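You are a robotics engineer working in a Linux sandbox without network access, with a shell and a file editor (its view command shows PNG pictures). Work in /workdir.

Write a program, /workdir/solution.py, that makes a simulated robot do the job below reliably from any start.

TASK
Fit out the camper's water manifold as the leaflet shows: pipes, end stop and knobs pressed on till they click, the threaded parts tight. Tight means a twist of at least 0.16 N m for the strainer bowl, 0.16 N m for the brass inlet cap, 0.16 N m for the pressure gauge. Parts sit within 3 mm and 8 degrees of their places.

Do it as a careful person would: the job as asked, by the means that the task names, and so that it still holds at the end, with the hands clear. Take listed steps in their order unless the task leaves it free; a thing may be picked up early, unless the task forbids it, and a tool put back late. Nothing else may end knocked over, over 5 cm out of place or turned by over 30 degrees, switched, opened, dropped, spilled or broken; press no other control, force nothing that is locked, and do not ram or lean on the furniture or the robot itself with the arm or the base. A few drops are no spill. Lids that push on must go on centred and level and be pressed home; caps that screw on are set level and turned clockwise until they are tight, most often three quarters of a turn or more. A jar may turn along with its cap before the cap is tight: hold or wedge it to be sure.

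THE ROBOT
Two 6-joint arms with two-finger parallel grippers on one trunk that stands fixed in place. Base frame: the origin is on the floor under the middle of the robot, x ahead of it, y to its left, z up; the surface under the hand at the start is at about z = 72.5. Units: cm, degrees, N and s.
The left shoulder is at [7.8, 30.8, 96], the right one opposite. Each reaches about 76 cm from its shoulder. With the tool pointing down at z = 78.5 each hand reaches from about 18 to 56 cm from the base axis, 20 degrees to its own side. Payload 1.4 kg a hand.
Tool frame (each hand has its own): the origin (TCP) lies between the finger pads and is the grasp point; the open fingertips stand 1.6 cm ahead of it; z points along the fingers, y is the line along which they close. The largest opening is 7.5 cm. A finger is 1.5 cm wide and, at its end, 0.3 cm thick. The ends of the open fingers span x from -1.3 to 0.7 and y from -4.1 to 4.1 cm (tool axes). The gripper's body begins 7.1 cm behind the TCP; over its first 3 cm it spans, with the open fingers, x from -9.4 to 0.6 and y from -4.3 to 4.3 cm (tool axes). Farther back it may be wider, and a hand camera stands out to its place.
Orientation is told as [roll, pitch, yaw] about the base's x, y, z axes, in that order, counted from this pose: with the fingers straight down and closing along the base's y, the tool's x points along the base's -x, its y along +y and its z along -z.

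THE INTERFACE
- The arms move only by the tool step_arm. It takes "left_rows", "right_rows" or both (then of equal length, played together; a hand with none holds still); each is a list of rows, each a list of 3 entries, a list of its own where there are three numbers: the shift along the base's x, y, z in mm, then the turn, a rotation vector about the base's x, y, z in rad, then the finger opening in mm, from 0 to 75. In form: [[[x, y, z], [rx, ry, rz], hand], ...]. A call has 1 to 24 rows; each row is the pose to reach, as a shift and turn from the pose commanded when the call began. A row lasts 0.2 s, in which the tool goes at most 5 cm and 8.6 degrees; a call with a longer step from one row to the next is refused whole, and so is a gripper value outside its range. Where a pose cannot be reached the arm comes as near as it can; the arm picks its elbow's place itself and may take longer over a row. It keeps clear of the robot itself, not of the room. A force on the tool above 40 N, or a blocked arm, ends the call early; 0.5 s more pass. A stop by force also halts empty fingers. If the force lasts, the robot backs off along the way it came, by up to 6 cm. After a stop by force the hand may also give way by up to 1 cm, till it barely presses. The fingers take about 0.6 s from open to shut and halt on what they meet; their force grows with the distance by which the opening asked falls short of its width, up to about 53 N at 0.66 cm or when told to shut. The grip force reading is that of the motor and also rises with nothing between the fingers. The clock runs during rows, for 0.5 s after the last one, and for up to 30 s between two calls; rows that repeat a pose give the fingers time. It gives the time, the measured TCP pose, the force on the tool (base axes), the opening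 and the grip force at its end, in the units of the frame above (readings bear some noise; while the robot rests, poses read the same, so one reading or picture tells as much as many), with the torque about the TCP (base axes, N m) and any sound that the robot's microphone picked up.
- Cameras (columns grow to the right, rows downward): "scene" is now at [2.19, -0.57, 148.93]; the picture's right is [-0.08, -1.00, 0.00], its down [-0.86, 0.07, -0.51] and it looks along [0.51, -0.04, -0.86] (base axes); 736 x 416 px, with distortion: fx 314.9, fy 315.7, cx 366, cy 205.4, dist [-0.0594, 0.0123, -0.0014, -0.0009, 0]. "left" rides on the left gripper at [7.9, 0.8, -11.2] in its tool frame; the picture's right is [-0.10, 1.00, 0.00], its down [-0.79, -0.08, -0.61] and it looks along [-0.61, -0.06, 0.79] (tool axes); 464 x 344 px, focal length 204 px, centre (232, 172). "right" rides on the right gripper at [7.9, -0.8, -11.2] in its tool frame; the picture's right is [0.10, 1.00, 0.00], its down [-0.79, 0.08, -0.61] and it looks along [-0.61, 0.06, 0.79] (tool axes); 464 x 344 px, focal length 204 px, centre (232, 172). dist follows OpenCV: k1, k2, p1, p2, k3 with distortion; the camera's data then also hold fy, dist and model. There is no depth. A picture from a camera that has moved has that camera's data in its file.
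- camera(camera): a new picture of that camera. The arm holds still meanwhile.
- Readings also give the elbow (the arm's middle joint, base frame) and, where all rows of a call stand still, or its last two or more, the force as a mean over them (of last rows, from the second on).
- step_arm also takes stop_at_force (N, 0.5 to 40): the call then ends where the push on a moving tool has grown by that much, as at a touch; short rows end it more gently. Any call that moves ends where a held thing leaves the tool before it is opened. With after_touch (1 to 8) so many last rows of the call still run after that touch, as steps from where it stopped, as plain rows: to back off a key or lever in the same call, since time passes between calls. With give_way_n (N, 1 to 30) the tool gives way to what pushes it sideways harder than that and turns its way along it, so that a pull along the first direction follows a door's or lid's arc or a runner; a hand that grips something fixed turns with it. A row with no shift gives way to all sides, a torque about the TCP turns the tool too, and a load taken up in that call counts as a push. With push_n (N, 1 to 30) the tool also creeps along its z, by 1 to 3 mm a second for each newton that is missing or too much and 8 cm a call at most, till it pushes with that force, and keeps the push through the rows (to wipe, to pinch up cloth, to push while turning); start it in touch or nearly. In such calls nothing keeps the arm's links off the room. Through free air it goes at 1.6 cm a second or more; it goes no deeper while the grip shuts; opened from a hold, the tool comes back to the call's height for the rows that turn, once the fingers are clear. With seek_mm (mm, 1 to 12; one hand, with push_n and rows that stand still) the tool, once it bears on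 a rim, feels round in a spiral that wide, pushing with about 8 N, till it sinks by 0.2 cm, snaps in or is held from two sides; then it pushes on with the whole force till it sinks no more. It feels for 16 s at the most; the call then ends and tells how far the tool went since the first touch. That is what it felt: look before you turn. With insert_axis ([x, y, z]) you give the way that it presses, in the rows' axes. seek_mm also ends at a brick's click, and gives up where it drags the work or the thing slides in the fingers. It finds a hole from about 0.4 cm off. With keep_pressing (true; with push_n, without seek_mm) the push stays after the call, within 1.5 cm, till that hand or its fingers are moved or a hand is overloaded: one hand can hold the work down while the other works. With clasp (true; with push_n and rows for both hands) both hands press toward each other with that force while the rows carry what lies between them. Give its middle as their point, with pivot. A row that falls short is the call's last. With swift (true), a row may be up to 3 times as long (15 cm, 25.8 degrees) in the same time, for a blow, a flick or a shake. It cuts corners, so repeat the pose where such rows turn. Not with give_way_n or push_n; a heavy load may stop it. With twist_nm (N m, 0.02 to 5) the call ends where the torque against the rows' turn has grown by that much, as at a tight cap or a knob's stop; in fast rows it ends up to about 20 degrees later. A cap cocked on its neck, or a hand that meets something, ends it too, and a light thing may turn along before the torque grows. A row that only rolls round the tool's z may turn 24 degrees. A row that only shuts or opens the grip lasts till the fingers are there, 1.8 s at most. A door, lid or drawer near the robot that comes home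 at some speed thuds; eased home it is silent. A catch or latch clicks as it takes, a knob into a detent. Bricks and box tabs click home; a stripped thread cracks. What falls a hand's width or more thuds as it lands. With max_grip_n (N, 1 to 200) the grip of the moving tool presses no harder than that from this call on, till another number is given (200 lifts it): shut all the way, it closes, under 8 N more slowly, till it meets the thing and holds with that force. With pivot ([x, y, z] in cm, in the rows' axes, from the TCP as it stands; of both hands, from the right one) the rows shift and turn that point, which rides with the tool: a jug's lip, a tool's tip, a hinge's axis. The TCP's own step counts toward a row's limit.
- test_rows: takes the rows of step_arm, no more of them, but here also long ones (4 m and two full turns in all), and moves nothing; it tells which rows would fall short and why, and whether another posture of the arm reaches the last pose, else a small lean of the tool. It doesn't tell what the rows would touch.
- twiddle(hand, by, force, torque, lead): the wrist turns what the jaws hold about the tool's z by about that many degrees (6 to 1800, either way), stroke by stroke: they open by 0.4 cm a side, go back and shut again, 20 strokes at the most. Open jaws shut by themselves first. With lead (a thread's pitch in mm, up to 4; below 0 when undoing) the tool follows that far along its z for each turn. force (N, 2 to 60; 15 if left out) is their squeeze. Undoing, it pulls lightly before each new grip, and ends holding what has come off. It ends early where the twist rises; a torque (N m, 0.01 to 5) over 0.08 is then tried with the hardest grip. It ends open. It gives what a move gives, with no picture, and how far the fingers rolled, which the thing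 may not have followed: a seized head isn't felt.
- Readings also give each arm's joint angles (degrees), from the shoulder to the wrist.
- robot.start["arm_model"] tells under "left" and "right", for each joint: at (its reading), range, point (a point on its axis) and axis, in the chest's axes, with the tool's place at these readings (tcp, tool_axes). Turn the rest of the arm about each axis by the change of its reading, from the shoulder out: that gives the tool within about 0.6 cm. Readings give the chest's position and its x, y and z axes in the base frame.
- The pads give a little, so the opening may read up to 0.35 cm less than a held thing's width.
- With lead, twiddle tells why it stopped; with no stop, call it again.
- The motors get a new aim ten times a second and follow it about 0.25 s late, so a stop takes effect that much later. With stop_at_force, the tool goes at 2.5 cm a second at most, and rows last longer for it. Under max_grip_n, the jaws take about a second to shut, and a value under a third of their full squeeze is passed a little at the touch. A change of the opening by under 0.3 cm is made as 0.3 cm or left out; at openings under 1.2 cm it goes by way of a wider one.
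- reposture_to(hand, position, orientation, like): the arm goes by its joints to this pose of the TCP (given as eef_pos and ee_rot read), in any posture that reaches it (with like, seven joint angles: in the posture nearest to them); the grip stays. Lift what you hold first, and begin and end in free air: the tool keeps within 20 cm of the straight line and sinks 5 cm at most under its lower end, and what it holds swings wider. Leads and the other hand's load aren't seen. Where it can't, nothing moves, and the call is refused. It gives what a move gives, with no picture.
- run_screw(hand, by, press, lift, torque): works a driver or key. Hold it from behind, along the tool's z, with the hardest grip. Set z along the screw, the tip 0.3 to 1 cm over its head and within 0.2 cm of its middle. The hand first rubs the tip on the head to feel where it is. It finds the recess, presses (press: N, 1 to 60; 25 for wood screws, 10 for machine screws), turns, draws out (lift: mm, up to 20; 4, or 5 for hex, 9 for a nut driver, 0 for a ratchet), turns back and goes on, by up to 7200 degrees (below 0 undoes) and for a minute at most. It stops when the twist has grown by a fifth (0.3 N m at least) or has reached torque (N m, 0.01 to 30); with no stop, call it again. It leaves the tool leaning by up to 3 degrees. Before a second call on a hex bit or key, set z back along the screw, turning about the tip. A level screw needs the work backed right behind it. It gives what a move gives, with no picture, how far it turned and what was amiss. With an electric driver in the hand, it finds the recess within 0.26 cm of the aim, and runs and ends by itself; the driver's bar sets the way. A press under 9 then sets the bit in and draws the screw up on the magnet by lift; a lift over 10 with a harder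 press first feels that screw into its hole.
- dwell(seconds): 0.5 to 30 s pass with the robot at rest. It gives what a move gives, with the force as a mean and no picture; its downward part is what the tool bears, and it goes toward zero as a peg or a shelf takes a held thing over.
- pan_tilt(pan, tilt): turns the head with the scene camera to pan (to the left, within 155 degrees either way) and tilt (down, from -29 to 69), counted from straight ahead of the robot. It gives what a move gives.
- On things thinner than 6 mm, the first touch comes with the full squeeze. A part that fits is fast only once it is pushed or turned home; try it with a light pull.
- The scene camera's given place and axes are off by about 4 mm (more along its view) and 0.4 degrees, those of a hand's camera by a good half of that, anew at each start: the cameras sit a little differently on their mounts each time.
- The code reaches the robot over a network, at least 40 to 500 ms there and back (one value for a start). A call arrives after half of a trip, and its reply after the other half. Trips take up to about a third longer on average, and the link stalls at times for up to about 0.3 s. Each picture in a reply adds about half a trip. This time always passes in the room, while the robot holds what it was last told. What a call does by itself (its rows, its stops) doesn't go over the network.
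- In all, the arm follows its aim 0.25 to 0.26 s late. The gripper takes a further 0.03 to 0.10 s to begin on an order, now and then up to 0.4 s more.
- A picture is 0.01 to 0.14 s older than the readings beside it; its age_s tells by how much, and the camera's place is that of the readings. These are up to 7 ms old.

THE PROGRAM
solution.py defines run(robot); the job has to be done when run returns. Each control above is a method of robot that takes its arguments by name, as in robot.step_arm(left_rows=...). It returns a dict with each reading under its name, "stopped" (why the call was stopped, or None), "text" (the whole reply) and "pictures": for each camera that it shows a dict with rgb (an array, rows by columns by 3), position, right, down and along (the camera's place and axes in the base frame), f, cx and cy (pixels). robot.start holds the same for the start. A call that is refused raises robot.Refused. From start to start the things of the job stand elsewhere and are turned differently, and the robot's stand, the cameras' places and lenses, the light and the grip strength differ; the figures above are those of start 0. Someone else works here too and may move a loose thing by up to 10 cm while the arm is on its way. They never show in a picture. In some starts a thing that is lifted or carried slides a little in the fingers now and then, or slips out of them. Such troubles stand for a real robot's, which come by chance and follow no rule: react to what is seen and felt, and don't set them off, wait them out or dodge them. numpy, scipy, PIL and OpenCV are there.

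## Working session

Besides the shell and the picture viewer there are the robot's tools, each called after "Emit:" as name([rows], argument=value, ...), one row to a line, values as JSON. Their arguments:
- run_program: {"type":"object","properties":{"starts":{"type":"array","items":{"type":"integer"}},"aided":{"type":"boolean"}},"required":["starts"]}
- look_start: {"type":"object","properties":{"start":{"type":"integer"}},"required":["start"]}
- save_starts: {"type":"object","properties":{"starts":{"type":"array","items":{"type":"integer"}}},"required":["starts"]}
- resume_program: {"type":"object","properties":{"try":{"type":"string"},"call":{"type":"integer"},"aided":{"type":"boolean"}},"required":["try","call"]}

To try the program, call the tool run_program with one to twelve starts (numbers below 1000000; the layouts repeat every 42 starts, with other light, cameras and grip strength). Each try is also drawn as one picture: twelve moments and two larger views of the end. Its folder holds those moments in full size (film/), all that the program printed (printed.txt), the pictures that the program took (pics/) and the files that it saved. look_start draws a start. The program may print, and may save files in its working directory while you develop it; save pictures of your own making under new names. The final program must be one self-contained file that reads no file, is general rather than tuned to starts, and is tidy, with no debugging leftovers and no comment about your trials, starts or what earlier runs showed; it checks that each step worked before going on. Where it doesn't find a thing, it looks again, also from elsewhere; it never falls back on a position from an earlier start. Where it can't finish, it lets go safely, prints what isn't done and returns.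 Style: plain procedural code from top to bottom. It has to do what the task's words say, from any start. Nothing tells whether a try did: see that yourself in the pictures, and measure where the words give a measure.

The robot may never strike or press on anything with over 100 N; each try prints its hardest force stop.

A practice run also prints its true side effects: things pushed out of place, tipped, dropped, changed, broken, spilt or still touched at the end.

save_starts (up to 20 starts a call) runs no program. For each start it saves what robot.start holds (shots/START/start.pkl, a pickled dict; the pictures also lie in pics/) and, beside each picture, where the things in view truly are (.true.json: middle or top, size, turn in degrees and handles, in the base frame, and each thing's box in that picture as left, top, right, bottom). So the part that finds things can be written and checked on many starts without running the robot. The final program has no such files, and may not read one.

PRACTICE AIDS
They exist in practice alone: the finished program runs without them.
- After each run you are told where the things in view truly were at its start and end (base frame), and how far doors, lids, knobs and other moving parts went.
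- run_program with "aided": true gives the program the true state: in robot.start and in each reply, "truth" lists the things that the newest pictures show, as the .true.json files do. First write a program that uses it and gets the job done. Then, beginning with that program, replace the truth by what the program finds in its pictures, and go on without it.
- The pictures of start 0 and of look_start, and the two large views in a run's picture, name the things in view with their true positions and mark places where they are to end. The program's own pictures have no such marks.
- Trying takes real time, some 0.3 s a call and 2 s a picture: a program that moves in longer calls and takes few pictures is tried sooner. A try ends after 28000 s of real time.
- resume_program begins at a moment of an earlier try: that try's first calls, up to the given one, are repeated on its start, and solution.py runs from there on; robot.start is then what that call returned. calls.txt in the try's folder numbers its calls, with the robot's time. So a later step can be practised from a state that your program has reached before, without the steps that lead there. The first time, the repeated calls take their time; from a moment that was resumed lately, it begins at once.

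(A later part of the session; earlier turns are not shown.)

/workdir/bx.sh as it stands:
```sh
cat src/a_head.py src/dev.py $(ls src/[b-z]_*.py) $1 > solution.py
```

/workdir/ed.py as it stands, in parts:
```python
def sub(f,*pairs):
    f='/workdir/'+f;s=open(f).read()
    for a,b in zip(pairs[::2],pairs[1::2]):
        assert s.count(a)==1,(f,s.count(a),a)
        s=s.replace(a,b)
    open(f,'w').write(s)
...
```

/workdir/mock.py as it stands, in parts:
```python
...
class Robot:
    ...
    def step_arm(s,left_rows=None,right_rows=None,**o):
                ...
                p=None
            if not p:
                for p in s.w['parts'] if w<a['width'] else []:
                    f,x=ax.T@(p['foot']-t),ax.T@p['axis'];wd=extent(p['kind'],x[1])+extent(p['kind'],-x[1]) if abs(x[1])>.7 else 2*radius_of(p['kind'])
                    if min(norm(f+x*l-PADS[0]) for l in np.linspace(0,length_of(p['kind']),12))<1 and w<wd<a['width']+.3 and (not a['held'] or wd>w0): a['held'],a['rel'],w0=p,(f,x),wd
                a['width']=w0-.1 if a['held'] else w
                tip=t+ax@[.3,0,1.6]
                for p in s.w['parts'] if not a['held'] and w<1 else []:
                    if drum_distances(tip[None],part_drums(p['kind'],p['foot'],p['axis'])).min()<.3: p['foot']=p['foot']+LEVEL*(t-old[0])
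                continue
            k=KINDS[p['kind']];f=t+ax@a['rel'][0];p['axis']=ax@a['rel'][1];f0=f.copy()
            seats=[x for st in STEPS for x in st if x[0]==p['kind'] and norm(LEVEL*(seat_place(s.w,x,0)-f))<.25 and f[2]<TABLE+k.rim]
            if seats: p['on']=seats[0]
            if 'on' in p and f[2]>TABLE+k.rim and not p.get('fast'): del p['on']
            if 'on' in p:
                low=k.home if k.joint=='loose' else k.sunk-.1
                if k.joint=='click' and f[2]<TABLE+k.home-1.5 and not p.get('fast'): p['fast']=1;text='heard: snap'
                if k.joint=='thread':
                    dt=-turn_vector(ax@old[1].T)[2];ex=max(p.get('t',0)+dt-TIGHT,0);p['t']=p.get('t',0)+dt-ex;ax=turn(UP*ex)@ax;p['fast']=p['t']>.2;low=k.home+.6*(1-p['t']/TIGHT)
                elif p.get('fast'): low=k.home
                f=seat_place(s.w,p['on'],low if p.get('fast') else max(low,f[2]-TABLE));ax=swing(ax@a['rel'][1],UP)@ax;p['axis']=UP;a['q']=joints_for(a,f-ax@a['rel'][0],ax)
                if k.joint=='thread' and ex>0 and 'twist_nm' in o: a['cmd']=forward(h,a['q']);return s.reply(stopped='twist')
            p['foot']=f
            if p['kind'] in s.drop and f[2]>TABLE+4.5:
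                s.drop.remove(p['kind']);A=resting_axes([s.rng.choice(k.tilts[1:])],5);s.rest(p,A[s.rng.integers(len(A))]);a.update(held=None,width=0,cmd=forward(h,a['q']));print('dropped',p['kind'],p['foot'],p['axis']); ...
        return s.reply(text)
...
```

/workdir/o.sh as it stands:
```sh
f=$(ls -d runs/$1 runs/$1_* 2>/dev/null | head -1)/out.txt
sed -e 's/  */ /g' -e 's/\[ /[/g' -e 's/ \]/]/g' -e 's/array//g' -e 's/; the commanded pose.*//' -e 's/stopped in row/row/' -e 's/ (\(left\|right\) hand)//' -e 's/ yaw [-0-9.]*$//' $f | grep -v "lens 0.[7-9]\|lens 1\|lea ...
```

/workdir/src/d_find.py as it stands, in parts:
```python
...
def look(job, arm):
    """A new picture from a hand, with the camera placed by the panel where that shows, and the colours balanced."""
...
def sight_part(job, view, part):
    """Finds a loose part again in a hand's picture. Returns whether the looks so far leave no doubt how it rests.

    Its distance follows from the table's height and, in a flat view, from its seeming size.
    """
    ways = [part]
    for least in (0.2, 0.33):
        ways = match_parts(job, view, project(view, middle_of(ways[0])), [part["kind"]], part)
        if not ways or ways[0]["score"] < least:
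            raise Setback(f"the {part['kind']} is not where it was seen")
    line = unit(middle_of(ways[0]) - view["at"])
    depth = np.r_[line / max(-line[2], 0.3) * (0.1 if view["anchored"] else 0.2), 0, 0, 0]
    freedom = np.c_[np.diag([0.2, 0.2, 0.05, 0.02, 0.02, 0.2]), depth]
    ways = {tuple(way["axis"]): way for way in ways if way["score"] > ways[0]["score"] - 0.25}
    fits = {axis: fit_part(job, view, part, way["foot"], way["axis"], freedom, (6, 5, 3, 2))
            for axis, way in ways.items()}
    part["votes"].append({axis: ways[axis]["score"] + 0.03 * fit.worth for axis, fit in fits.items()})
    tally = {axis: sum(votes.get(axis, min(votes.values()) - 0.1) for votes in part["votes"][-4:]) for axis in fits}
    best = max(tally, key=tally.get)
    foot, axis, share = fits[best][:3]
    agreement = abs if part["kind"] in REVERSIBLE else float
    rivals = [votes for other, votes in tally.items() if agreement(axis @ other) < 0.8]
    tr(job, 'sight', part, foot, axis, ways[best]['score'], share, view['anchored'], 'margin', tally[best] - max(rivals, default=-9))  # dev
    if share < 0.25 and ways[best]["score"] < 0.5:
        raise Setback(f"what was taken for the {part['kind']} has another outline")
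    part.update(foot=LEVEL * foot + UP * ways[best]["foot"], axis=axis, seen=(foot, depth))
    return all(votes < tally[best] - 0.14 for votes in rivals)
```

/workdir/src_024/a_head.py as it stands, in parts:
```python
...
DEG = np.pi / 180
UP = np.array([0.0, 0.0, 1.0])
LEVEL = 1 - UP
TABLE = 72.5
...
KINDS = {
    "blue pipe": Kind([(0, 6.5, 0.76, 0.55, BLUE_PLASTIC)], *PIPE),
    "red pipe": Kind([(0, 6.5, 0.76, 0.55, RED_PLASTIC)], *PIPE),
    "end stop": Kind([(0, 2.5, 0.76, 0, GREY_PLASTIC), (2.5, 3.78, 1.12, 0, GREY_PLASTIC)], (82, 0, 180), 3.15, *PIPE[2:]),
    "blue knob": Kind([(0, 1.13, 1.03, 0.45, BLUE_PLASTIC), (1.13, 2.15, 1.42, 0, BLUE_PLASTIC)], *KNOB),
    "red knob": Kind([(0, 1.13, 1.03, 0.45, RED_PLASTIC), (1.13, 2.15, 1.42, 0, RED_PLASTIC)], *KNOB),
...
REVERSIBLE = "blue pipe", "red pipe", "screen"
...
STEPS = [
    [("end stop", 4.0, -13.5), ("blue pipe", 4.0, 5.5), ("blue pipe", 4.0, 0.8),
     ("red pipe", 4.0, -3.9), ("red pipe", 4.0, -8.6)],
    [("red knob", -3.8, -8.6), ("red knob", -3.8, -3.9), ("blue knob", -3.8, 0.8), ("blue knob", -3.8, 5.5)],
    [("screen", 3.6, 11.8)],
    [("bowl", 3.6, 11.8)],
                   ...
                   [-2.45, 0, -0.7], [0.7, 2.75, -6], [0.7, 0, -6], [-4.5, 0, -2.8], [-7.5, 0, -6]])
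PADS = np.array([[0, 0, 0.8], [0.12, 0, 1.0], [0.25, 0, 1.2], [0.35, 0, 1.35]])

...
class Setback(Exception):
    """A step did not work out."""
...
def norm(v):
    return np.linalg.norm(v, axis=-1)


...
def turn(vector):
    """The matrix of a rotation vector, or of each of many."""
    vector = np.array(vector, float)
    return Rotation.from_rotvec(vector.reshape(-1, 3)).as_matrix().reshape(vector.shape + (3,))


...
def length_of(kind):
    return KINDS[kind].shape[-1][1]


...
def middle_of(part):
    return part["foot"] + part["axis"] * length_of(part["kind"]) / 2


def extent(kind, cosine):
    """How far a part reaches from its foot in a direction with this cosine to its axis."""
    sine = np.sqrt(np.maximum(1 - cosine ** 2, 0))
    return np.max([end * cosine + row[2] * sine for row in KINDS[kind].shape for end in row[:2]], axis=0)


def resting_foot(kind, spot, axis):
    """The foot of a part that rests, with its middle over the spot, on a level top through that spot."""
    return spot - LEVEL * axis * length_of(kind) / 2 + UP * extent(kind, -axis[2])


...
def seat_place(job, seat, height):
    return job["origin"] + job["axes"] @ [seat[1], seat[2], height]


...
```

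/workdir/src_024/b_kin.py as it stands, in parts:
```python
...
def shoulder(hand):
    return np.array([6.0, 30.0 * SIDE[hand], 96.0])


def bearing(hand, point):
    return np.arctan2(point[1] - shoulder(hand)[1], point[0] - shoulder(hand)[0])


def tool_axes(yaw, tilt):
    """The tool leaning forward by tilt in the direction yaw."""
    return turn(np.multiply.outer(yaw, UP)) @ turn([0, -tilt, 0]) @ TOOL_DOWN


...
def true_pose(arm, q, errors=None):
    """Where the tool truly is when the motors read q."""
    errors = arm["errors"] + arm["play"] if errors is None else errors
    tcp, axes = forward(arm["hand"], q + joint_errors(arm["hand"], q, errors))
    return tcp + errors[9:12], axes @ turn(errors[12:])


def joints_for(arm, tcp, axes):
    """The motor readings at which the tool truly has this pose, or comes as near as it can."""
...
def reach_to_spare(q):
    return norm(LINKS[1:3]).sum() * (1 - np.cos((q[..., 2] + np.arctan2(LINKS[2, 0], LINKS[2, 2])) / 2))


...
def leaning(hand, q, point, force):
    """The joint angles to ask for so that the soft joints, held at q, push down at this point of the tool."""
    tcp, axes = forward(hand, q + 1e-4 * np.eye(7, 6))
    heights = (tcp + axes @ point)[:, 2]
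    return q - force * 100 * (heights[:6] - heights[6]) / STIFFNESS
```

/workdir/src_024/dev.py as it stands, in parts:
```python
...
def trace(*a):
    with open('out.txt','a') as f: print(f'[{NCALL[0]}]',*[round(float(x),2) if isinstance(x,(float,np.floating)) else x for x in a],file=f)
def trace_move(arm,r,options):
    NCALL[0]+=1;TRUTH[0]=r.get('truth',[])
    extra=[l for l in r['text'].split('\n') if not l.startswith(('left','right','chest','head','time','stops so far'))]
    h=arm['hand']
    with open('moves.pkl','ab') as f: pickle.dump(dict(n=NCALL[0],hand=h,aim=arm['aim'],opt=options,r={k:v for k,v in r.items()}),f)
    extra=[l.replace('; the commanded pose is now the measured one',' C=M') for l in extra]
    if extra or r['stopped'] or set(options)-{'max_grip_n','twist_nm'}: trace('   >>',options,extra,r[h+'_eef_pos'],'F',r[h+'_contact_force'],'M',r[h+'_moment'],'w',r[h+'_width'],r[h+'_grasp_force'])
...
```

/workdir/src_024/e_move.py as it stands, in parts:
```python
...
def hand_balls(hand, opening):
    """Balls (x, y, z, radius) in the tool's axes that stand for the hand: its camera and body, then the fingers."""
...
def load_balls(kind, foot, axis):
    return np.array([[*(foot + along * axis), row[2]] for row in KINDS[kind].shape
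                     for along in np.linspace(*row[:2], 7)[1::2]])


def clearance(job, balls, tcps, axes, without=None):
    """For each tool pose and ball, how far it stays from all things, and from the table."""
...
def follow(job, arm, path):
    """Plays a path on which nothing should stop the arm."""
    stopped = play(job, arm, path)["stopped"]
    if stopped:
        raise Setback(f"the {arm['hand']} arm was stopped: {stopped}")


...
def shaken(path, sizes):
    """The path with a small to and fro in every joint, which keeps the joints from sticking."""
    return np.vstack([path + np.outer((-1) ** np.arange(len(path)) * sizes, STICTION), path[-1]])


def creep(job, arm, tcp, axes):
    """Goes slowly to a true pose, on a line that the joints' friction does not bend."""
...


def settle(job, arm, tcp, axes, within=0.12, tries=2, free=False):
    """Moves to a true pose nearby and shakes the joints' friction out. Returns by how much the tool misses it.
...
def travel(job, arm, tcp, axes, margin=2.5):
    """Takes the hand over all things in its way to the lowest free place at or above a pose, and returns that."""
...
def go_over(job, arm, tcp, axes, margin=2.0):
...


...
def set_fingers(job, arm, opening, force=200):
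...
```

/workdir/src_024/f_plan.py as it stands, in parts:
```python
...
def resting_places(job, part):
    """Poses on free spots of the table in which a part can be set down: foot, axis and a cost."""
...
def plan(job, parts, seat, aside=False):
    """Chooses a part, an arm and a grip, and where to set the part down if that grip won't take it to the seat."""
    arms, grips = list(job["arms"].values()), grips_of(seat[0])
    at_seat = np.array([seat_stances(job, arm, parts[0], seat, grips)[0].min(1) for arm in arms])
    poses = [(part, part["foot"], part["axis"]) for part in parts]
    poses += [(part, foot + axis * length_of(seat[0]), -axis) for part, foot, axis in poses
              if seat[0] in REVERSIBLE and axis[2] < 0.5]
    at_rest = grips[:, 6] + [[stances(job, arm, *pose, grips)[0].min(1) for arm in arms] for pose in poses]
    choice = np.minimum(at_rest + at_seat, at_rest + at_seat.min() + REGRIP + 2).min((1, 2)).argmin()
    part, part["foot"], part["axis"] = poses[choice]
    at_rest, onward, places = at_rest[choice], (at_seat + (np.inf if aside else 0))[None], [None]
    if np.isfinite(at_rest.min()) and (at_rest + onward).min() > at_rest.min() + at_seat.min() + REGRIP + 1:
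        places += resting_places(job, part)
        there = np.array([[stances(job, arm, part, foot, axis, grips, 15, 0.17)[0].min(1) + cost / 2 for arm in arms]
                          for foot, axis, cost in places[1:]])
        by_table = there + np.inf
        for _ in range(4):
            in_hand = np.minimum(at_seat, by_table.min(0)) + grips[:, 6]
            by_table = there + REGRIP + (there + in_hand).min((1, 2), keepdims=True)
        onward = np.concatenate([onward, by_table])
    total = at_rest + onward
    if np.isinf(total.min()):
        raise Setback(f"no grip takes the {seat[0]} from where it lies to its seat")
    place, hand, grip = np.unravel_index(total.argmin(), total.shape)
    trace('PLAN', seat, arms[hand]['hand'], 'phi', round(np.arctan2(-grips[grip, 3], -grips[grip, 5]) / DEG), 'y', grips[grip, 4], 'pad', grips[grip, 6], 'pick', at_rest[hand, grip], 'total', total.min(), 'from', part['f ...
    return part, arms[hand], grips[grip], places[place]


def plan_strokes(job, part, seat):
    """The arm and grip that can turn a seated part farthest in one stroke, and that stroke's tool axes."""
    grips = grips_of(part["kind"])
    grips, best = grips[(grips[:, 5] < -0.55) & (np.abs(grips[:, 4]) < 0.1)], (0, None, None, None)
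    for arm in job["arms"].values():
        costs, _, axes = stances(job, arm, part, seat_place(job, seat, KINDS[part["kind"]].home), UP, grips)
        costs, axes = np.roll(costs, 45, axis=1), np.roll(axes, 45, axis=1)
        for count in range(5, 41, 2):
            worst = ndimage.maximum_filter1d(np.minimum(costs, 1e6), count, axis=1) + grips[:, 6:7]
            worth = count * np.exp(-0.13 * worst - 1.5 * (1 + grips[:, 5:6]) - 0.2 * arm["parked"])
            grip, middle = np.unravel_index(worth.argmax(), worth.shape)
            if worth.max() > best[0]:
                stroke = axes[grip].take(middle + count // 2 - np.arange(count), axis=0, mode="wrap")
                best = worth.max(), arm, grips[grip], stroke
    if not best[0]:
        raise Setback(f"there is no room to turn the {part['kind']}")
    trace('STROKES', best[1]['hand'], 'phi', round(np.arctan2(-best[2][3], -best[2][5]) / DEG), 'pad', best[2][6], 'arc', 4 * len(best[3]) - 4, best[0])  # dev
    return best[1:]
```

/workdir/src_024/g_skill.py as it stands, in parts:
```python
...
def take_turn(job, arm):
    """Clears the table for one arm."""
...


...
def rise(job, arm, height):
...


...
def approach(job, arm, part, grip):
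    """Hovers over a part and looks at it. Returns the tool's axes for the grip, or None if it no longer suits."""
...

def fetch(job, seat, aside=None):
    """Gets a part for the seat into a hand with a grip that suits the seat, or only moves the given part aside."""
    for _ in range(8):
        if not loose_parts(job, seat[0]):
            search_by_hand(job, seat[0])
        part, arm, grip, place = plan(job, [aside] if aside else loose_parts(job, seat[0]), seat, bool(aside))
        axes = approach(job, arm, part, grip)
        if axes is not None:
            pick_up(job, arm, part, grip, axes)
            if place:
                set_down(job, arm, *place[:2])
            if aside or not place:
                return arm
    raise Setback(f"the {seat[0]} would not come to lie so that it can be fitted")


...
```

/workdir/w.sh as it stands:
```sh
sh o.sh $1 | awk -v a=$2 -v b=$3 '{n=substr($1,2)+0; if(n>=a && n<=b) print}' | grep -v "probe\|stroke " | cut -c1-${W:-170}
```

```bash
cd /workdir && export OMP_NUM_THREADS=1 && python - <<'EOF'
from ed import *
sub('src/d_find.py','''    agreement = abs if''','''    if part["kind"] in REVERSIBLE and axis @ part["axis"] < -0.5:
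        foot, axis = foot + axis * length_of(part["kind"]), -axis
    agreement = abs if''')
sub('src/a_head.py','''PADS = np''','''TIP = np.array([0.25, 0, 1.55])
PADS = np''','''def resting_foot(''','''def top_of(part):
    """The point on top of a resting part, over the place where it is gripped."""
    spot = part["foot"] + part["axis"] * KINDS[part["kind"]].grip
    return LEVEL * spot + UP * (part["foot"] + extent(part["kind"], part["axis"][2]))


def resting_foot(''')
sub('src/f_plan.py','''    """Chooses a part, an arm and a grip, and where to set the part down if that grip won't take it to the seat."""''',
'''    """Chooses a part, an arm and a grip, and where to set the part down if that grip won't take it to the seat.

    Arm and grip are None for a part that can't be gripped where it lies.
    """''','''    if np.isfinite(at_rest.min()) and (at_rest''','''    if at_rest.min() > 25:
        return part, None, None, None
    if (at_rest''','''def plan_strokes(''','''def plan_drag(job, part):
    """The shift that takes a part nearer and into the open, and the arm and tool axes whose fingertips can do it."""
    shifts, shares = 6 * turn(np.outer(DEG * np.arange(0, 360, 15), UP))[:, :, 0], np.array([0, 0.3, 0.6, 1])
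    body, upright = load_balls(part["kind"], part["foot"], part["axis"]), np.tile(np.eye(3), (len(shifts), 1, 1))
    gaps = np.array([clearance(job, body, share * shifts, upright, part)[0].min(1) for share in shares[1:]])
    far = norm(middle_of(part) + shifts - [40, np.clip(part["foot"][1], -25, 25), TABLE])
    shift, choices = shifts[(np.minimum(gaps, 2).sum(0) + 9 * np.minimum(gaps, 0).sum(0) - far / 2).argmax()], []
    for hand, arm in job["arms"].items():
        for tilt, roll in DEG * np.mgrid[0:71:10, -90:91:45].reshape(2, -1).T:
            axes = tool_axes(bearing(hand, part["foot"]), tilt) @ turn(UP * roll)
            tcps = top_of(part) + np.outer(shares, shift) - axes @ TIP
            gap = np.minimum(*clearance(job, hand_balls(hand, 0), tcps, np.tile(axes, (4, 1, 1)), part)).min()
            room = min(gap, reach_to_spare(joints_for(arm, tcps, axes)).min() - 0.3, 0.9)
            choices.append((room - 0.1 * tilt - 0.03 * abs(roll), shift, arm, axes))
    best = max(choices, key=lambda choice: choice[0])
    trace('DRAG', best[0], shift, best[2]['hand'], best[3][:, 2])  # dev
    if best[0] < 0:
        raise Setback(f"no hand gets at the {part['kind']}")
    return best[1:]


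def plan_strokes(''')
sub('src/g_skill.py','''def fetch(job''','''def drag(job, part):
    """Draws a part to where it can be gripped, with the shut fingertips bearing on top of it."""
    shift, arm, axes = plan_drag(job, part)
    take_turn(job, arm)
    arm["opening"] = 6.0
    go_over(job, arm, top_of(part) + 3 * UP - axes @ TIP, axes)
    sight_part(job, look(job, arm), part)
    set_fingers(job, arm, 0, 12)
    tcp = top_of(part) - axes @ TIP
    settle(job, arm, tcp + 0.5 * UP, axes, 0.25)
    path = joints_for(arm, tcp + np.outer(np.clip(np.linspace(-0.2, 1, 22), 0, 1), shift), axes)
    follow(job, arm, shaken([leaning(arm["hand"], q, TIP, 2.5) for q in path], 1.2))
    creep(job, arm, tcp + shift + 3 * UP, axes)
    part.update(foot=part["foot"] + shift, votes=[])


def fetch(job''','''        axes = approach(job, arm, part, grip)
        if axes is not None:
''','''        if arm is None:
            drag(job, part)
        elif (axes := approach(job, arm, part, grip)) is not None:
''')
sub('mock.py','''            p['foot']=f
''','''            elif f[2]<TABLE+k.rim and any(norm(LEVEL*(seat_place(s.w,x,0)-f))<1.5 for st in STEPS for x in st): f[2]=TABLE+k.rim;a['q']=joints_for(a,f-ax@a['rel'][0],ax)
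            p['foot']=f
''',"trace_move","trace_move") if False else sub('mock.py','''            p['foot']=f
''','''            elif f[2]<TABLE+k.rim and any(norm(LEVEL*(seat_place(s.w,x,0)-f))<1.5 for st in STEPS for x in st): f[2]=TABLE+k.rim;a['q']=joints_for(a,f-ax@a['rel'][0],ax)
            p['foot']=f
''',".min()<.3: p['foot']=",".min()<1.2 and tip[2]<top_of(p)[2]: p['foot']=")
sub('src/dev.py',"if not l.startswith(","if l and not l.startswith(")
EOF
sh bx.sh; (timeout 560 python mock.py 024_start33 2>&1 | tail -12) & (DROP=cap,red_knob,blue_pipe,gauge,screen,bowl timeout 570 python mock.py 024_start12 2>&1 | tail -22); wait; grep -h DRAG runs/mock*/out.txt
```

```text
Looking things over again, since the blue knob would not go onto its seat.
Looking things over again, since the blue knob would not go onto its seat.
Looking things over again, since the cap is not where it was seen.
Looking things over again, since no hand gets at the cap.
Looking things over again, since no hand gets at the cap.
Looking things over again, since no hand gets at the cap.
Looking things over again, since no hand gets at the cap.
Looking things over again, since no hand gets at the cap.
Not done: the cap.
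calls 624 206 s; not on: ['cap']
dropped blue pipe [ 48.88 -11.99  75.26] [ 0.57 -0.82  0.  ]
Looking things over again, since the left arm was stopped: left the tool.
dropped red knob [57.69 32.96 74.1 ] [-1.    0.   -0.09]
Looking things over again, since the left arm was stopped: left the tool.
Looking things over again, since the red knob would not go onto its seat.
Looking things over again, since the blue knob would not go onto its seat.
Looking things over again, since the blue knob would not go onto its seat.
dropped screen [37.77  3.82 73.78] [-0.09  1.    0.  ]
Looking things over again, since the left arm was stopped: left the tool.
dropped bowl [56.8  42.4  74.97] [ 0.98  0.17 -0.03]
Looking things over again, since the left arm was stopped: left the tool.
dropped gauge [ 44.56 -18.47  72.92] [0.7  0.06 0.71]
Looking things over again, since the right arm was stopped: left the tool.
dropped cap [33.81 -7.25 74.12] [ 0.34 -0.94  0.  ]
Looking things over again, since the left arm was stopped: left the tool.
calls 910 387 s; not on: []
[576] DRAG 0.77 [-5.8   1.55  0.  ] right [ 0.77 -0.02 -0.64]
[586] DRAG 0.77 [-6.  0.  0.] right [ 0.76  0.04 -0.64]
[596] DRAG 0.36 [-4.24 -4.24  0.  ] right [ 0.64  0.09 -0.77]
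[611] DRAG -0.18 [-6.  0.  0.] left [ 0.  0. -1.]
[612] DRAG -0.18 [-6.  0.  0.] left [ 0.  0. -1.]
[613] DRAG -0.18 [-6.  0.  0.] left [ 0.  0. -1.]
[614] DRAG -0.18 [-6.  0.  0.] left [ 0.  0. -1.]
[615] DRAG -0.18 [-6.  0.  0.] left [ 0.  0. -1.]
```

```bash
cd /workdir && cat x_drop.py; for s in 0 2 6 7 9 11 12 13; do echo -n "$s: "; grep -h "sight" runs/022_start$s/out.txt | sed -e 's/.*sight \(.*\) ax.*tilt \([0-9]*\).*/\1 \2/' | uniq | grep -v " 0$" | tr '\n' ';'; echo; done
```

```text
TN={'blue pipe':'blue pipe','red pipe':'red pipe','end stop':'end stop','blue knob':'blue valve knob','red knob':'red valve knob','screen':'strainer screen','bowl':'strainer bowl','cap':'brass inlet cap','gauge':'pressure gauge'}
def run(robot):
    job = {"robot": robot, "reply": robot.start, "arms": {hand: new_arm(robot.start, hand) for hand in SIDE},
           "origin": TABLE * UP, "axes": np.eye(3), "drift": 0, "parts": [], "clutter": np.zeros((0, 15)), "clicks": 0,
           "trying": [], "failed": []}
    rng=np.random.default_rng(int(abs(robot.start['left_eef_pos'][0])*100))
    survey(job)
    for arm in job['arms'].values():
        job['drift']=0;calibrate(job,arm)
    for seat in [STEPS[4][1],STEPS[4][0],STEPS[3][0],STEPS[2][0],STEPS[1][0],STEPS[1][2],STEPS[0][1+2*rng.integers(2)]]:
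        try:
            part,arm,grip,place=plan(job,[p for p in loose_parts(job,seat[0]) if 'dropped' not in p],seat)
            axes=approach(job,arm,part,grip)
            if axes is None: continue
            pick_up(job,arm,part,grip,axes)
            spots=resting_places(job,part)
            spot=min(spots,key=lambda s:s[2]+0.1*abs(norm((s[0]-shoulder(arm['hand']))*LEVEL)-42))[0]
            tilt=rng.choice([45,80,115,125]) if seat[0] in('gauge','screen') else rng.choice([80,115,125,130])
            axes=tool_axes(bearing(arm['hand'],spot),tilt*DEG)
            arm['play']=np.zeros(15)
            travel(job,arm,spot*LEVEL+UP*(TABLE+12),tool_axes(bearing(arm['hand'],spot),0.2))
            # roll sideways instead of pitching: keeps the hand low
            side=rng.choice([-1,1]);ang=min(tilt,80)*DEG
            a0=true_pose(arm,arm['aim'])[1]
            axes=tool_axes(bearing(arm['hand'],spot),0.9)@turn([0,0,side*min(tilt,105)*DEG]) if tilt>100 else a0@turn([side*ang*0.9,0,0])
            travel(job,arm,spot*LEVEL+UP*(TABLE+rng.uniform(5,9)),axes,1.5)
            set_fingers(job,arm,7.5);arm['held']=None;part.update(state='loose',dropped=1,foot=spot*LEVEL+UP*TABLE,axis=UP)
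            rise(job,arm,5);park(job,arm)
            job['tag']=seat[0]
            robot.pan_tilt(pan=0,tilt=58);take_picture(job,'scene')
            T=[t for t in TRUTH[0] if t['name']==TN[seat[0]] and all(norm(middle_of(p)-t['centre'])>2 for p in job['parts'] if p is not part)]
            if not T: trace('GONE',seat[0]);job['tag']=None;continue
            t=min(T,key=lambda t:norm(spot-t['centre']));c=np.array(t['centre'])
            trace('DROPPED',seat[0],tilt,c-spot,t['tilt'],t['foot_top_z'])
            part['foot']=c-UP*length_of(seat[0])/2
            if t['tilt']>5:
                for yaw in rng.uniform(-15,15)+np.array([-60,0,60]):
                    axes=tool_axes(bearing(arm['hand'],c),rng.uniform(0,30)*DEG)@turn([0,0,yaw*DEG])
                    travel(job,arm,c+UP*4.5,axes);play(job,arm,shaken([arm['aim']]*12,np.linspace(2.6,.6,12)));look(job,arm)
            job['tag']=None
        except (Setback,robot.Refused) as s:
            trace('SETBACK',s);job['tag']=None
            for arm in job['arms'].values():
                if arm['held']: arm['held']['state']='loose';arm['held']=None;set_fingers(job,arm,7)
                rise(job,arm,4)
0: 
2: 
6: 
7: 
9: 
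11: 
12: red pipe 15;
13: 
```

```bash
cd /workdir && export OMP_NUM_THREADS=1 && cat > x_rec.py <<'EOF'

SEATS=[STEPS[0][1],STEPS[1][0],STEPS[1][2],STEPS[2][0],STEPS[3][0],STEPS[4][0],STEPS[4][1]];DROPPED=set()
_left,_set_on=left_to_do,set_on
def left_to_do(job): return [s for s in _left(job) if s in SEATS]
def clear_the_way(job): pass
def screw_tight(job,part): part['done']=True
_loose=loose_parts
def loose_parts(job,kind=None):
    P=_loose(job,kind);odd=[p for p in P if norm((p['foot']-job.get('spot',0))*LEVEL)<9 or p['axis'][2]<.9]
    return odd if kind and odd else P
def set_on(job,arm,seat):
    if seat in DROPPED: return _set_on(job,arm,seat)
    DROPPED.add(seat);part=arm['held'];rng=np.random.default_rng(int(abs(job['reply']['time_s'])*10))
    spot=min(resting_places(job,part),key=lambda s:s[2]+0.1*abs(norm((s[0]-shoulder(arm['hand']))*LEVEL)-42))[0]
    tilt=rng.choice([45,80,115,125]) if seat[0] in('gauge','screen') else rng.choice([80,115,125,130])
    travel(job,arm,spot*LEVEL+UP*(TABLE+12),tool_axes(bearing(arm['hand'],spot),0.2))
    side=rng.choice([-1,1]);a0=true_pose(arm,arm['aim'])[1]
    axes=tool_axes(bearing(arm['hand'],spot),0.9)@turn([0,0,side*min(tilt,105)*DEG]) if tilt>100 else a0@turn([side*min(tilt,80)*DEG*0.9,0,0])
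    travel(job,arm,spot*LEVEL+UP*(TABLE+rng.uniform(5,9)),axes,1.5)
    set_fingers(job,arm,7.5);arm['held']=None;rise(job,arm,5);job['spot']=spot
    raise Setback('TEST')
import builtins
def print(*a,**k):
    if k: builtins.print(*a,**k)
EOF
sh bx.sh x_rec.py && timeout 500 python mock.py 024_start9 2>&1 | tail -5
```

```text
(no output)
```

```bash
cd /workdir && pgrep -a python; python sm.py mock_start9 | cut -c1-600; tail -2 runs/mock_start9/out.txt | cut -c1-150; tail -3 solution.py
```

```text
mock_start9 plans 19 <[38] TEST> [76]pr37.5/0 <[86] the blue pipe does not stay on its seat> <[131] TEST> <[186] TEST> <[238] TEST> <[285] TEST> <[335] TEST> <[385] TEST>
[444] pull [ 0.03 -0.03 -0.52]
[447] SITS cap ax [-0.1 -0.2] 1.0 [ 0.25 -0.38  2.78] | err [-0.3 -0.5 -2.7] tilt 0 0 yaw 0
import builtins
def print(*a,**k):
    if k: builtins.print(*a,**k)
```

Emit:
run_program(starts=[33,9,12,19,21], aided=true)

```text
start 33: the program ran to its end; ended at 1900 s after 541 calls; force stops 0; side effects: none; picture: runs/025_start33/film.png
truly, at the start (base frame, cm): strainer screen middle [61.8, 35.0, 74.3], turned -49.0 degrees; blue pipe middle [47.0, -24.5, 76.3], turned -102.0 degrees; blue valve knob middle [55.4, 21.1, 73.6], turned -105.0 degrees; blue pipe middle [52.3, -25.6, 76.3], turned -102.0 degrees; blue valve knob middle [37.4, 26.7, 73.6], turned -104.0 degrees; red pipe middle [45.6, -31.0, 76.3], turned -102.0 degrees; red valve knob middle [45.3, 24.9, 73.6], turned 103.0 degrees; red pipe middle [50.9, -32.1, 76.3], turned -102.0 degrees; red valve knob middle [35.5, 32.6, 73.6], turned -35.0 degrees; end stop middle [65.3, -31.4, 73.5], turned -179.0 degrees; strainer bowl middle [53.1, 28.6, 74.7], turned 0.0 degrees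; brass inlet cap middle [77.7, -32.1, 73.2], turned -125.0 degrees; pressure gauge middle [44.1, -41.1, 74.2], turned 170.0 degrees; pump head middle [42.5, -65.0, 75.0], turned -90.0 degrees; parts board middle [51.6, -28.9, 73.5], turned -102.0 degrees; furred valve plate middle [54.5, -66.0, 73.1], turned -90.0 degrees
truly, at the end (base frame, cm): strainer screen middle [57.8, 8.9, 78.5], turned 27.0 degrees; blue pipe middle [46.9, -24.5, 76.3], turned -102.0 degrees; blue valve knob middle [50.5, -2.0, 78.4], turned -81.0 degrees; blue pipe middle [58.3, 2.7, 79.4], turned 165.0 degrees; blue valve knob middle [37.4, 26.7, 73.6], turned -104.0 degrees; red pipe middle [45.5, -31.0, 76.3], turned -102.0 degrees; red valve knob middle [50.5, -11.4, 78.4], turned 50.0 degrees; red pipe middle [50.8, -32.1, 76.3], turned -102.0 degrees; red valve knob middle [35.5, 32.6, 73.6], turned -35.0 degrees; end stop middle [65.3, -31.4, 73.5], turned -179.0 degrees; strainer bowl middle [57.9, 9.0, 79.5], turned 149.0 degrees; brass inlet cap middle [78.2, -31.4, 73.2], turned -104.0 degrees; pressure gauge middle [50.6, -16.8, 79.7], turned -10.0 degrees; pump head middle [42.5, -65.0, 75.0], turned -90.0 degrees

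start 9: the program ran to its end; ended at 1486 s after 423 calls; force stops 0; side effects: none; picture: runs/025_start9/film.png
truly, at the start (base frame, cm): strainer screen middle [41.3, 14.7, 74.3], turned -150.0 degrees; blue pipe middle [49.5, -11.5, 76.3], turned -85.0 degrees; blue valve knob middle [51.0, 39.8, 73.6], turned -70.0 degrees; blue pipe middle [54.8, -11.1, 76.3], turned -85.0 degrees; blue valve knob middle [46.0, 48.8, 73.6], turned 119.0 degrees; red pipe middle [50.0, -18.1, 76.3], turned -85.0 degrees; red valve knob middle [41.2, 38.7, 73.6], turned 173.0 degrees; red pipe middle [55.4, -17.7, 76.3], turned -85.0 degrees; red valve knob middle [68.3, 50.3, 73.6], turned -76.0 degrees; end stop middle [60.7, -28.3, 73.5], turned 170.0 degrees; strainer bowl middle [58.2, 39.6, 74.7], turned -50.0 degrees; brass inlet cap middle [38.0, 5.4, 73.2], turned 59.0 degrees; pressure gauge middle [49.9, -24.3, 74.2], turned 176.0 degrees; pump head middle [42.5, -50.0, 75.0], turned -90.0 degrees; manifold panel middle [54.4, 13.0, 75.4], turned -90.0 degrees; furred valve plate middle [54.5, -51.0, 73.1], turned -90.0 degrees
truly, at the end (base frame, cm): strainer screen middle [56.9, 24.9, 78.5], turned -42.0 degrees; blue pipe middle [57.6, 18.6, 79.4], turned -107.0 degrees; blue valve knob middle [50.0, 13.6, 78.4], turned -100.0 degrees; blue pipe middle [54.8, -10.9, 76.3], turned -86.0 degrees; blue valve knob middle [35.3, -22.0, 73.8], turned 146.0 degrees; red pipe middle [49.9, -17.9, 76.3], turned -86.0 degrees; red valve knob middle [50.4, 4.2, 78.4], turned 111.0 degrees; red pipe middle [55.2, -17.5, 76.3], turned -86.0 degrees; red valve knob middle [68.3, 50.3, 73.6], turned -76.0 degrees; end stop middle [60.7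, -28.3, 73.5], turned 170.0 degrees; strainer bowl middle [56.9, 24.9, 79.5], turned 143.0 degrees; brass inlet cap middle [49.1, 24.6, 78.1], turned 159.0 degrees; pressure gauge middle [50.6, -1.2, 79.7], turned 93.0 degrees; pump head middle [42.5, -50.0, 75.0], turned -90.0 degrees

start 12: the program ran to its end; ended at 1530 s after 504 calls; force stops 0; side effects: none; picture: runs/025_start12/film.png
truly, at the start (base frame, cm): strainer screen middle [37.2, 5.9, 74.3], turned 179.0 degrees; blue pipe middle [50.6, -14.3, 76.3], turned -96.0 degrees; blue valve knob middle [33.1, 21.1, 73.6], turned 135.0 degrees; blue pipe middle [56.0, -14.8, 76.3], turned -96.0 degrees; blue valve knob middle [34.7, 43.3, 73.6], turned 77.0 degrees; red pipe middle [49.9, -20.9, 76.3], turned -96.0 degrees; red valve knob middle [37.9, 27.9, 73.6], turned -124.0 degrees; red pipe middle [55.3, -21.4, 76.3], turned -96.0 degrees; red valve knob middle [56.0, 37.3, 73.6], turned 151.0 degrees; end stop middle [70.2, -17.4, 73.5], turned -97.0 degrees; strainer bowl middle [58.3, 45.0, 74.7], turned 29.0 degrees; brass inlet cap middle [31.6, -9.9, 73.2], turned 133.0 degrees; pressure gauge middle [44.6, -21.8, 74.2], turned 156.0 degrees; manifold panel middle [49.4, 8.0, 75.4], turned -90.0 degrees; parts board middle [55.6, -18.1, 73.5], turned -96.0 degrees; pump head middle [37.5, -55.0, 75.0], turned -90.0 degrees
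truly, at the end (base frame, cm): strainer screen middle [52.9, 19.8, 78.5], turned -81.0 degrees; blue pipe middle [53.3, 13.5, 79.4], turned 55.0 degrees; blue valve knob middle [45.5, 8.8, 78.4], turned -117.0 degrees; blue pipe middle [55.9, -14.7, 76.3], turned -96.0 degrees; blue valve knob middle [34.7, 43.3, 73.6], turned 77.0 degrees; red pipe middle [49.8, -20.7, 76.3], turned -96.0 degrees; red valve knob middle [37.9, 27.9, 73.6], turned -124.0 degrees; red pipe middle [55.2, -21.3, 76.3], turned -96.0 degrees; red valve knob middle [45.5, -0.6, 78.4], turned 101.0 degrees; end stop middle [70.2, -17.4, 73.5], turned -97.0 degrees; strainer bowl middle [32.6, -49.1, 74.9], turned -79.0 degrees; brass inlet cap middle [31.6, -9.9, 73.2], turned 133.0 degrees; pressure gauge middle [44.5, -21.8, 74.3], turned 157.0 degrees; pump head middle [37.5, -55.0, 75.0], turned -90.0 degrees; furred valve plate middle [49.5, -56.0, 73.1], turned -90.0 degrees; pump motor middle [48.5, -72.0, 78.8], turned -90.0 degrees

start 19: the program ran to its end; ended at 1827 s after 586 calls; force stops 0; side effects: none; picture: runs/025_start19/film.png
truly, at the start (base frame, cm): strainer screen middle [59.3, 37.2, 74.3], turned 86.0 degrees; blue pipe middle [41.2, -24.6, 76.3], turned -102.0 degrees; blue valve knob middle [36.2, 27.4, 73.6], turned -97.0 degrees; blue pipe middle [46.5, -25.7, 76.3], turned -102.0 degrees; blue valve knob middle [43.4, 27.0, 73.6], turned 105.0 degrees; red pipe middle [39.8, -31.0, 76.3], turned -102.0 degrees; red valve knob middle [34.3, 14.3, 73.6], turned -32.0 degrees; red pipe middle [45.1, -32.1, 76.3], turned -102.0 degrees; red valve knob middle [28.1, 38.7, 73.6], turned 173.0 degrees; end stop middle [61.5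, -30.8, 73.5], turned 47.0 degrees; strainer bowl middle [54.7, 29.1, 74.7], turned -108.0 degrees; brass inlet cap middle [36.7, -13.4, 73.2], turned 74.0 degrees; pressure gauge middle [34.9, -24.4, 74.2], turned 112.0 degrees; parts board middle [45.8, -28.9, 73.5], turned -102.0 degrees; manifold panel middle [49.4, 3.0, 75.4], turned -90.0 degrees; pump head middle [37.5, -60.0, 75.0], turned -90.0 degrees
truly, at the end (base frame, cm): strainer screen middle [55.0, 16.1, 78.5], turned 9.0 degrees; blue pipe middle [55.7, 9.8, 79.4], turned -67.0 degrees; blue valve knob middle [36.2, 27.4, 73.6], turned -97.0 degrees; blue pipe middle [54.4, -52.2, 73.3], turned -54.0 degrees; blue valve knob middle [48.2, 4.7, 78.4], turned -25.0 degrees; red pipe middle [39.8, -31.0, 76.3], turned -102.0 degrees; red valve knob middle [48.7, -4.7, 78.4], turned 160.0 degrees; red pipe middle [45.1, -32.1, 76.3], turned -102.0 degrees; red valve knob middle [28.1, 38.7, 73.6], turned 173.0 degrees; end stop middle [61.5, -30.8, 73.5], turned 47.0 degrees; strainer bowl middle [55.0, 16.1, 79.5], turned 144.0 degrees; brass inlet cap middle [47.2, 15.7, 78.1], turned -119.0 degrees; pressure gauge middle [48.9, -10.1, 79.7], turned -171.0 degrees; pump head middle [37.5, -60.0, 75.0], turned -90.0 degrees; furred valve plate middle [49.5, -61.0, 73.1], turned -90.0 degrees

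start 21: the program ran to its end; ended at 1915 s after 513 calls; force stops 0; side effects: none; picture: runs/025_start21/film.png
truly, at the start (base frame, cm): strainer screen middle [29.1, 27.3, 74.3], turned -62.0 degrees; blue pipe middle [42.1, -24.5, 76.3], turned -76.0 degrees; blue valve knob middle [36.4, 22.8, 73.6], turned -90.0 degrees; blue pipe middle [47.3, -23.2, 76.3], turned -76.0 degrees; blue valve knob middle [34.4, 31.6, 73.6], turned -109.0 degrees; red pipe middle [43.7, -30.9, 76.3], turned -76.0 degrees; red valve knob middle [40.8, 30.8, 73.6], turned -54.0 degrees; red pipe middle [48.9, -29.6, 76.3], turned -76.0 degrees; red valve knob middle [50.2, 39.7, 73.6], turned -156.0 degrees; end stop middle [60.8, -28.9, 73.5], turned 126.0 degrees; strainer bowl middle [63.7, 10.4, 74.7], turned 4.0 degrees; brass inlet cap middle [34.2, -17.4, 73.2], turned -22.0 degrees; pressure gauge middle [37.4, -1.2, 74.2], turned 111.0 degrees; pump head middle [37.5, -60.0, 75.0], turned -90.0 degrees; manifold panel middle [49.4, 3.0, 75.4], turned -90.0 degrees; furred valve plate middle [49.5, -61.0, 73.1], turned -90.0 degrees
truly, at the end (base frame, cm): strainer screen middle [54.3, 14.1, 78.5], turned -124.0 degrees; blue pipe middle [54.9, 8.0, 79.4], turned -147.0 degrees; blue valve knob middle [47.2, 3.1, 78.4], turned 127.0 degrees; blue pipe middle [47.3, -23.2, 76.3], turned -76.0 degrees; blue valve knob middle [34.4, 31.6, 73.6], turned -109.0 degrees; red pipe middle [43.7, -30.9, 76.3], turned -76.0 degrees; red valve knob middle [47.5, -6.3, 78.4], turned -99.0 degrees; red pipe middle [48.9, -29.6, 76.3], turned -76.0 degrees; red valve knob middle [44.7, 35.7, 73.9], turned 134.0 degrees; end stop middle [60.8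, -28.9, 73.5], turned 126.0 degrees; strainer bowl middle [54.4, 14.2, 79.5], turned -14.0 degrees; brass inlet cap middle [46.6, 14.0, 78.1], turned 148.0 degrees; pressure gauge middle [47.6, -11.7, 79.7], turned -23.0 degrees; pump head middle [37.5, -60.0, 75.0], turned -90.0 degrees; furred valve plate middle [49.5, -61.0, 73.1], turned -90.0 degrees
```

```bash
cd /workdir && python sm.py 025 | sed 's/ TEST>/T>/g' | cut -c1-900; for s in 9 12 19 21 33; do echo -n "$s: "; grep -h "sight" runs/025_start$s/out.txt | sed -e 's/.*sight \(.*\) ax.*tilt \([0-9]*\).*/\1 \2/' -e 's/red //' -e 's/blue //' | uniq | grep -v " [01]$" | tr '\n' ';'; echo; done; W=130 sh w.sh 025_start33 440 470
```

```text
025_start12 plans 12 <[43]T> <[103]T> [174]pr37.5/1 <[194]T> <[242]T> <[278] the screen does not stay on its seat> [289]TILTscr0/180 <[325]T> <[356] the bowl is nowhere to be seen> <[386] the bowl is nowhere to be seen> <[416] the bowl is nowhere to be seen> <[446] the bowl is nowhere to be seen> <[476] the bowl is nowhere to be seen>
025_start19 plans 23 <[38]T> <[92]T> <[187]T> <[253]T> <[295] the screen does not stay on its seat> [309]TILTscr0/180 <[347]T> <[422]T> <[462] the gauge is not where it was seen> <[511]T>
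025_start21 plans 25 <[37]T> <[89]T> <[139]T> [168]TILTblu68/95 <[220]T> <[268]T> [275]TILTbow92/159 [281]TILTbow92/158 [284]TILTbow93/154 <[292] the hand does not get down to the bowl> <[369]T> <[425]T> <[448] the cap is not where it was seen>
025_start33 plans 23 <[36]T> <[112]T> [178]ent10 [189]pr27.5/1 <[210]T> <[267]T> <[308] the screen does not stay on its seat> [312]MULTI <[362]T> <[437]T> <[520] no hand gets at the cap> <[524] no hand gets at the cap> <[525] no hand gets at the cap> <[526] no hand gets at the cap> <[527] no hand gets at the cap> <[528] no hand gets at the cap>
025_start9 plans 18 <[39]T> [66]TILTblu0/180 <[111]T> <[126] the red knob is not where it was seen> <[188]T> <[238]T> <[279]T> <[323]T> <[376]T>
9: pipe 90;pipe 180;knob 66;[175] sight knob ax [ 0.2 -0.1] 0.78 0.98 False margin 0.35;[195] sight knob ax [ 0.2 -0.2] 0.77 0.98 False margin 0.37;[226] sight screen ax [-0.2  0.3] 0.64 0.79 True margin 0.45;[244] sight screen ax [-0.4  0.2] 0.66 0.84 True margin 0.51;[267] sight bowl ax [-1.6 -0.6] 0.87 0.89 False margin 0.69;[285] sight bowl ax [-1.9 -0.3] 0.85 0.91 True margin 0.69;gauge 92;cap 90;
12: pipe 90;knob 66;knob 68;screen 90;screen 180;
19: knob 180;knob 95;knob 95;screen 90;screen 180;bowl 180;bowl 92;gauge 180;gauge 92;
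21: pipe 90;knob 180;knob 95;screen 90;bowl 159;bowl 158;bowl 154;bowl 92;gauge 92;cap 180;cap 90;
33: pipe 90;[100] sight knob ax [-1.   0.4] 0.8 0.88 True margin 0.19;[119] sight knob ax [0.71 0.59 0.39] 0.72 0.64 True margin 0.23;[122] sight knob ax [0.71 0.58 0.39] 0.77 0.66 False margin 0.43;[143] sight knob ax [-0.11 -0.92  0.38] 0.76 0.77 False margin 0.05;[146] sight knob ax [ 0.1  -0.92  0.37] 0.76 0.84 False margin 0.17;[149] sight knob ax [ 0.28 -0.88  0.37] 0.72 0.75 False margin 0.11;[152] sight knob ax [ 0.2  -0.9   0.38] 0.72 0.62 False margin 0.14;[199] sight knob ax [-1.1  0.3] 0.75 0.96 True margin 0.2;knob 70;[256] sight screen ax [ 0.  -0.3] 0.83 0.76 False margin 0.6;screen 90;[322] sight screen ax [ 0.6 -0.2] 0.8 0.69 True margin 0.58;[350] sight bowl ax [-2.6 -0.2] 0.86 0.85 False margin 0.64;[369] sight bowl ax [ 0.01  0.01 -1.  ] 0.83 0.76 False margin 0.58;[389] sight bowl ax [ 0.5   0.86 -0.07] 0.82 0.86 True margin 0.54;gauge 92;gauge 46;
[441] PLAN ('gauge', -3.8, -14.0) right phi -64 y 0.0 pad 0.0 pick 3.34 total 11.98 from [43.41 -6.] to (([39.07, -15.38, 72.92]),
[445] sight gauge ax [0.37 -0.93 -0.02] 0.66 0.62 True margin 0.22 | err [-2.2 7.6 -0.7] tilt 92 71.9
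[449] low gauge ax [0.39 -0.92 -0.02] 0.65 by [-0.96 1.42 -0.82] 0.0 | err [-2.8 9.2 -1.5] tilt 92 71.9
[458] load gauge ax [-0.63 -0.36 0.68] 0.78 slid [-0.68 0.12 -1.48] | err [-2.7 4.2 -1.3] tilt 46 72.3
[461] PLAN ('gauge', -3.8, -14.0) right phi -8 y 0.0 pad 0.0 pick 0.88 total 1.78 from [39.08 -15.28] to None
[464] sight gauge ax [-0.66 -0.27 0.7] 0.72 0.68 True margin 0.04 | err [-1. 5.9 -1.1] tilt 46 71.1
[467] sight gauge ax [-0.56 -0.4 0.73] 0.78 0.56 True margin 0.18 | err [-3.6 7.3 -0.2] tilt 46 71.1
[470] sight gauge ax [-0.63 -0.31 0.71] 0.73 0.8 True margin 0.35 | err [-2. 6.2 -1.1] tilt 46 71.1
```

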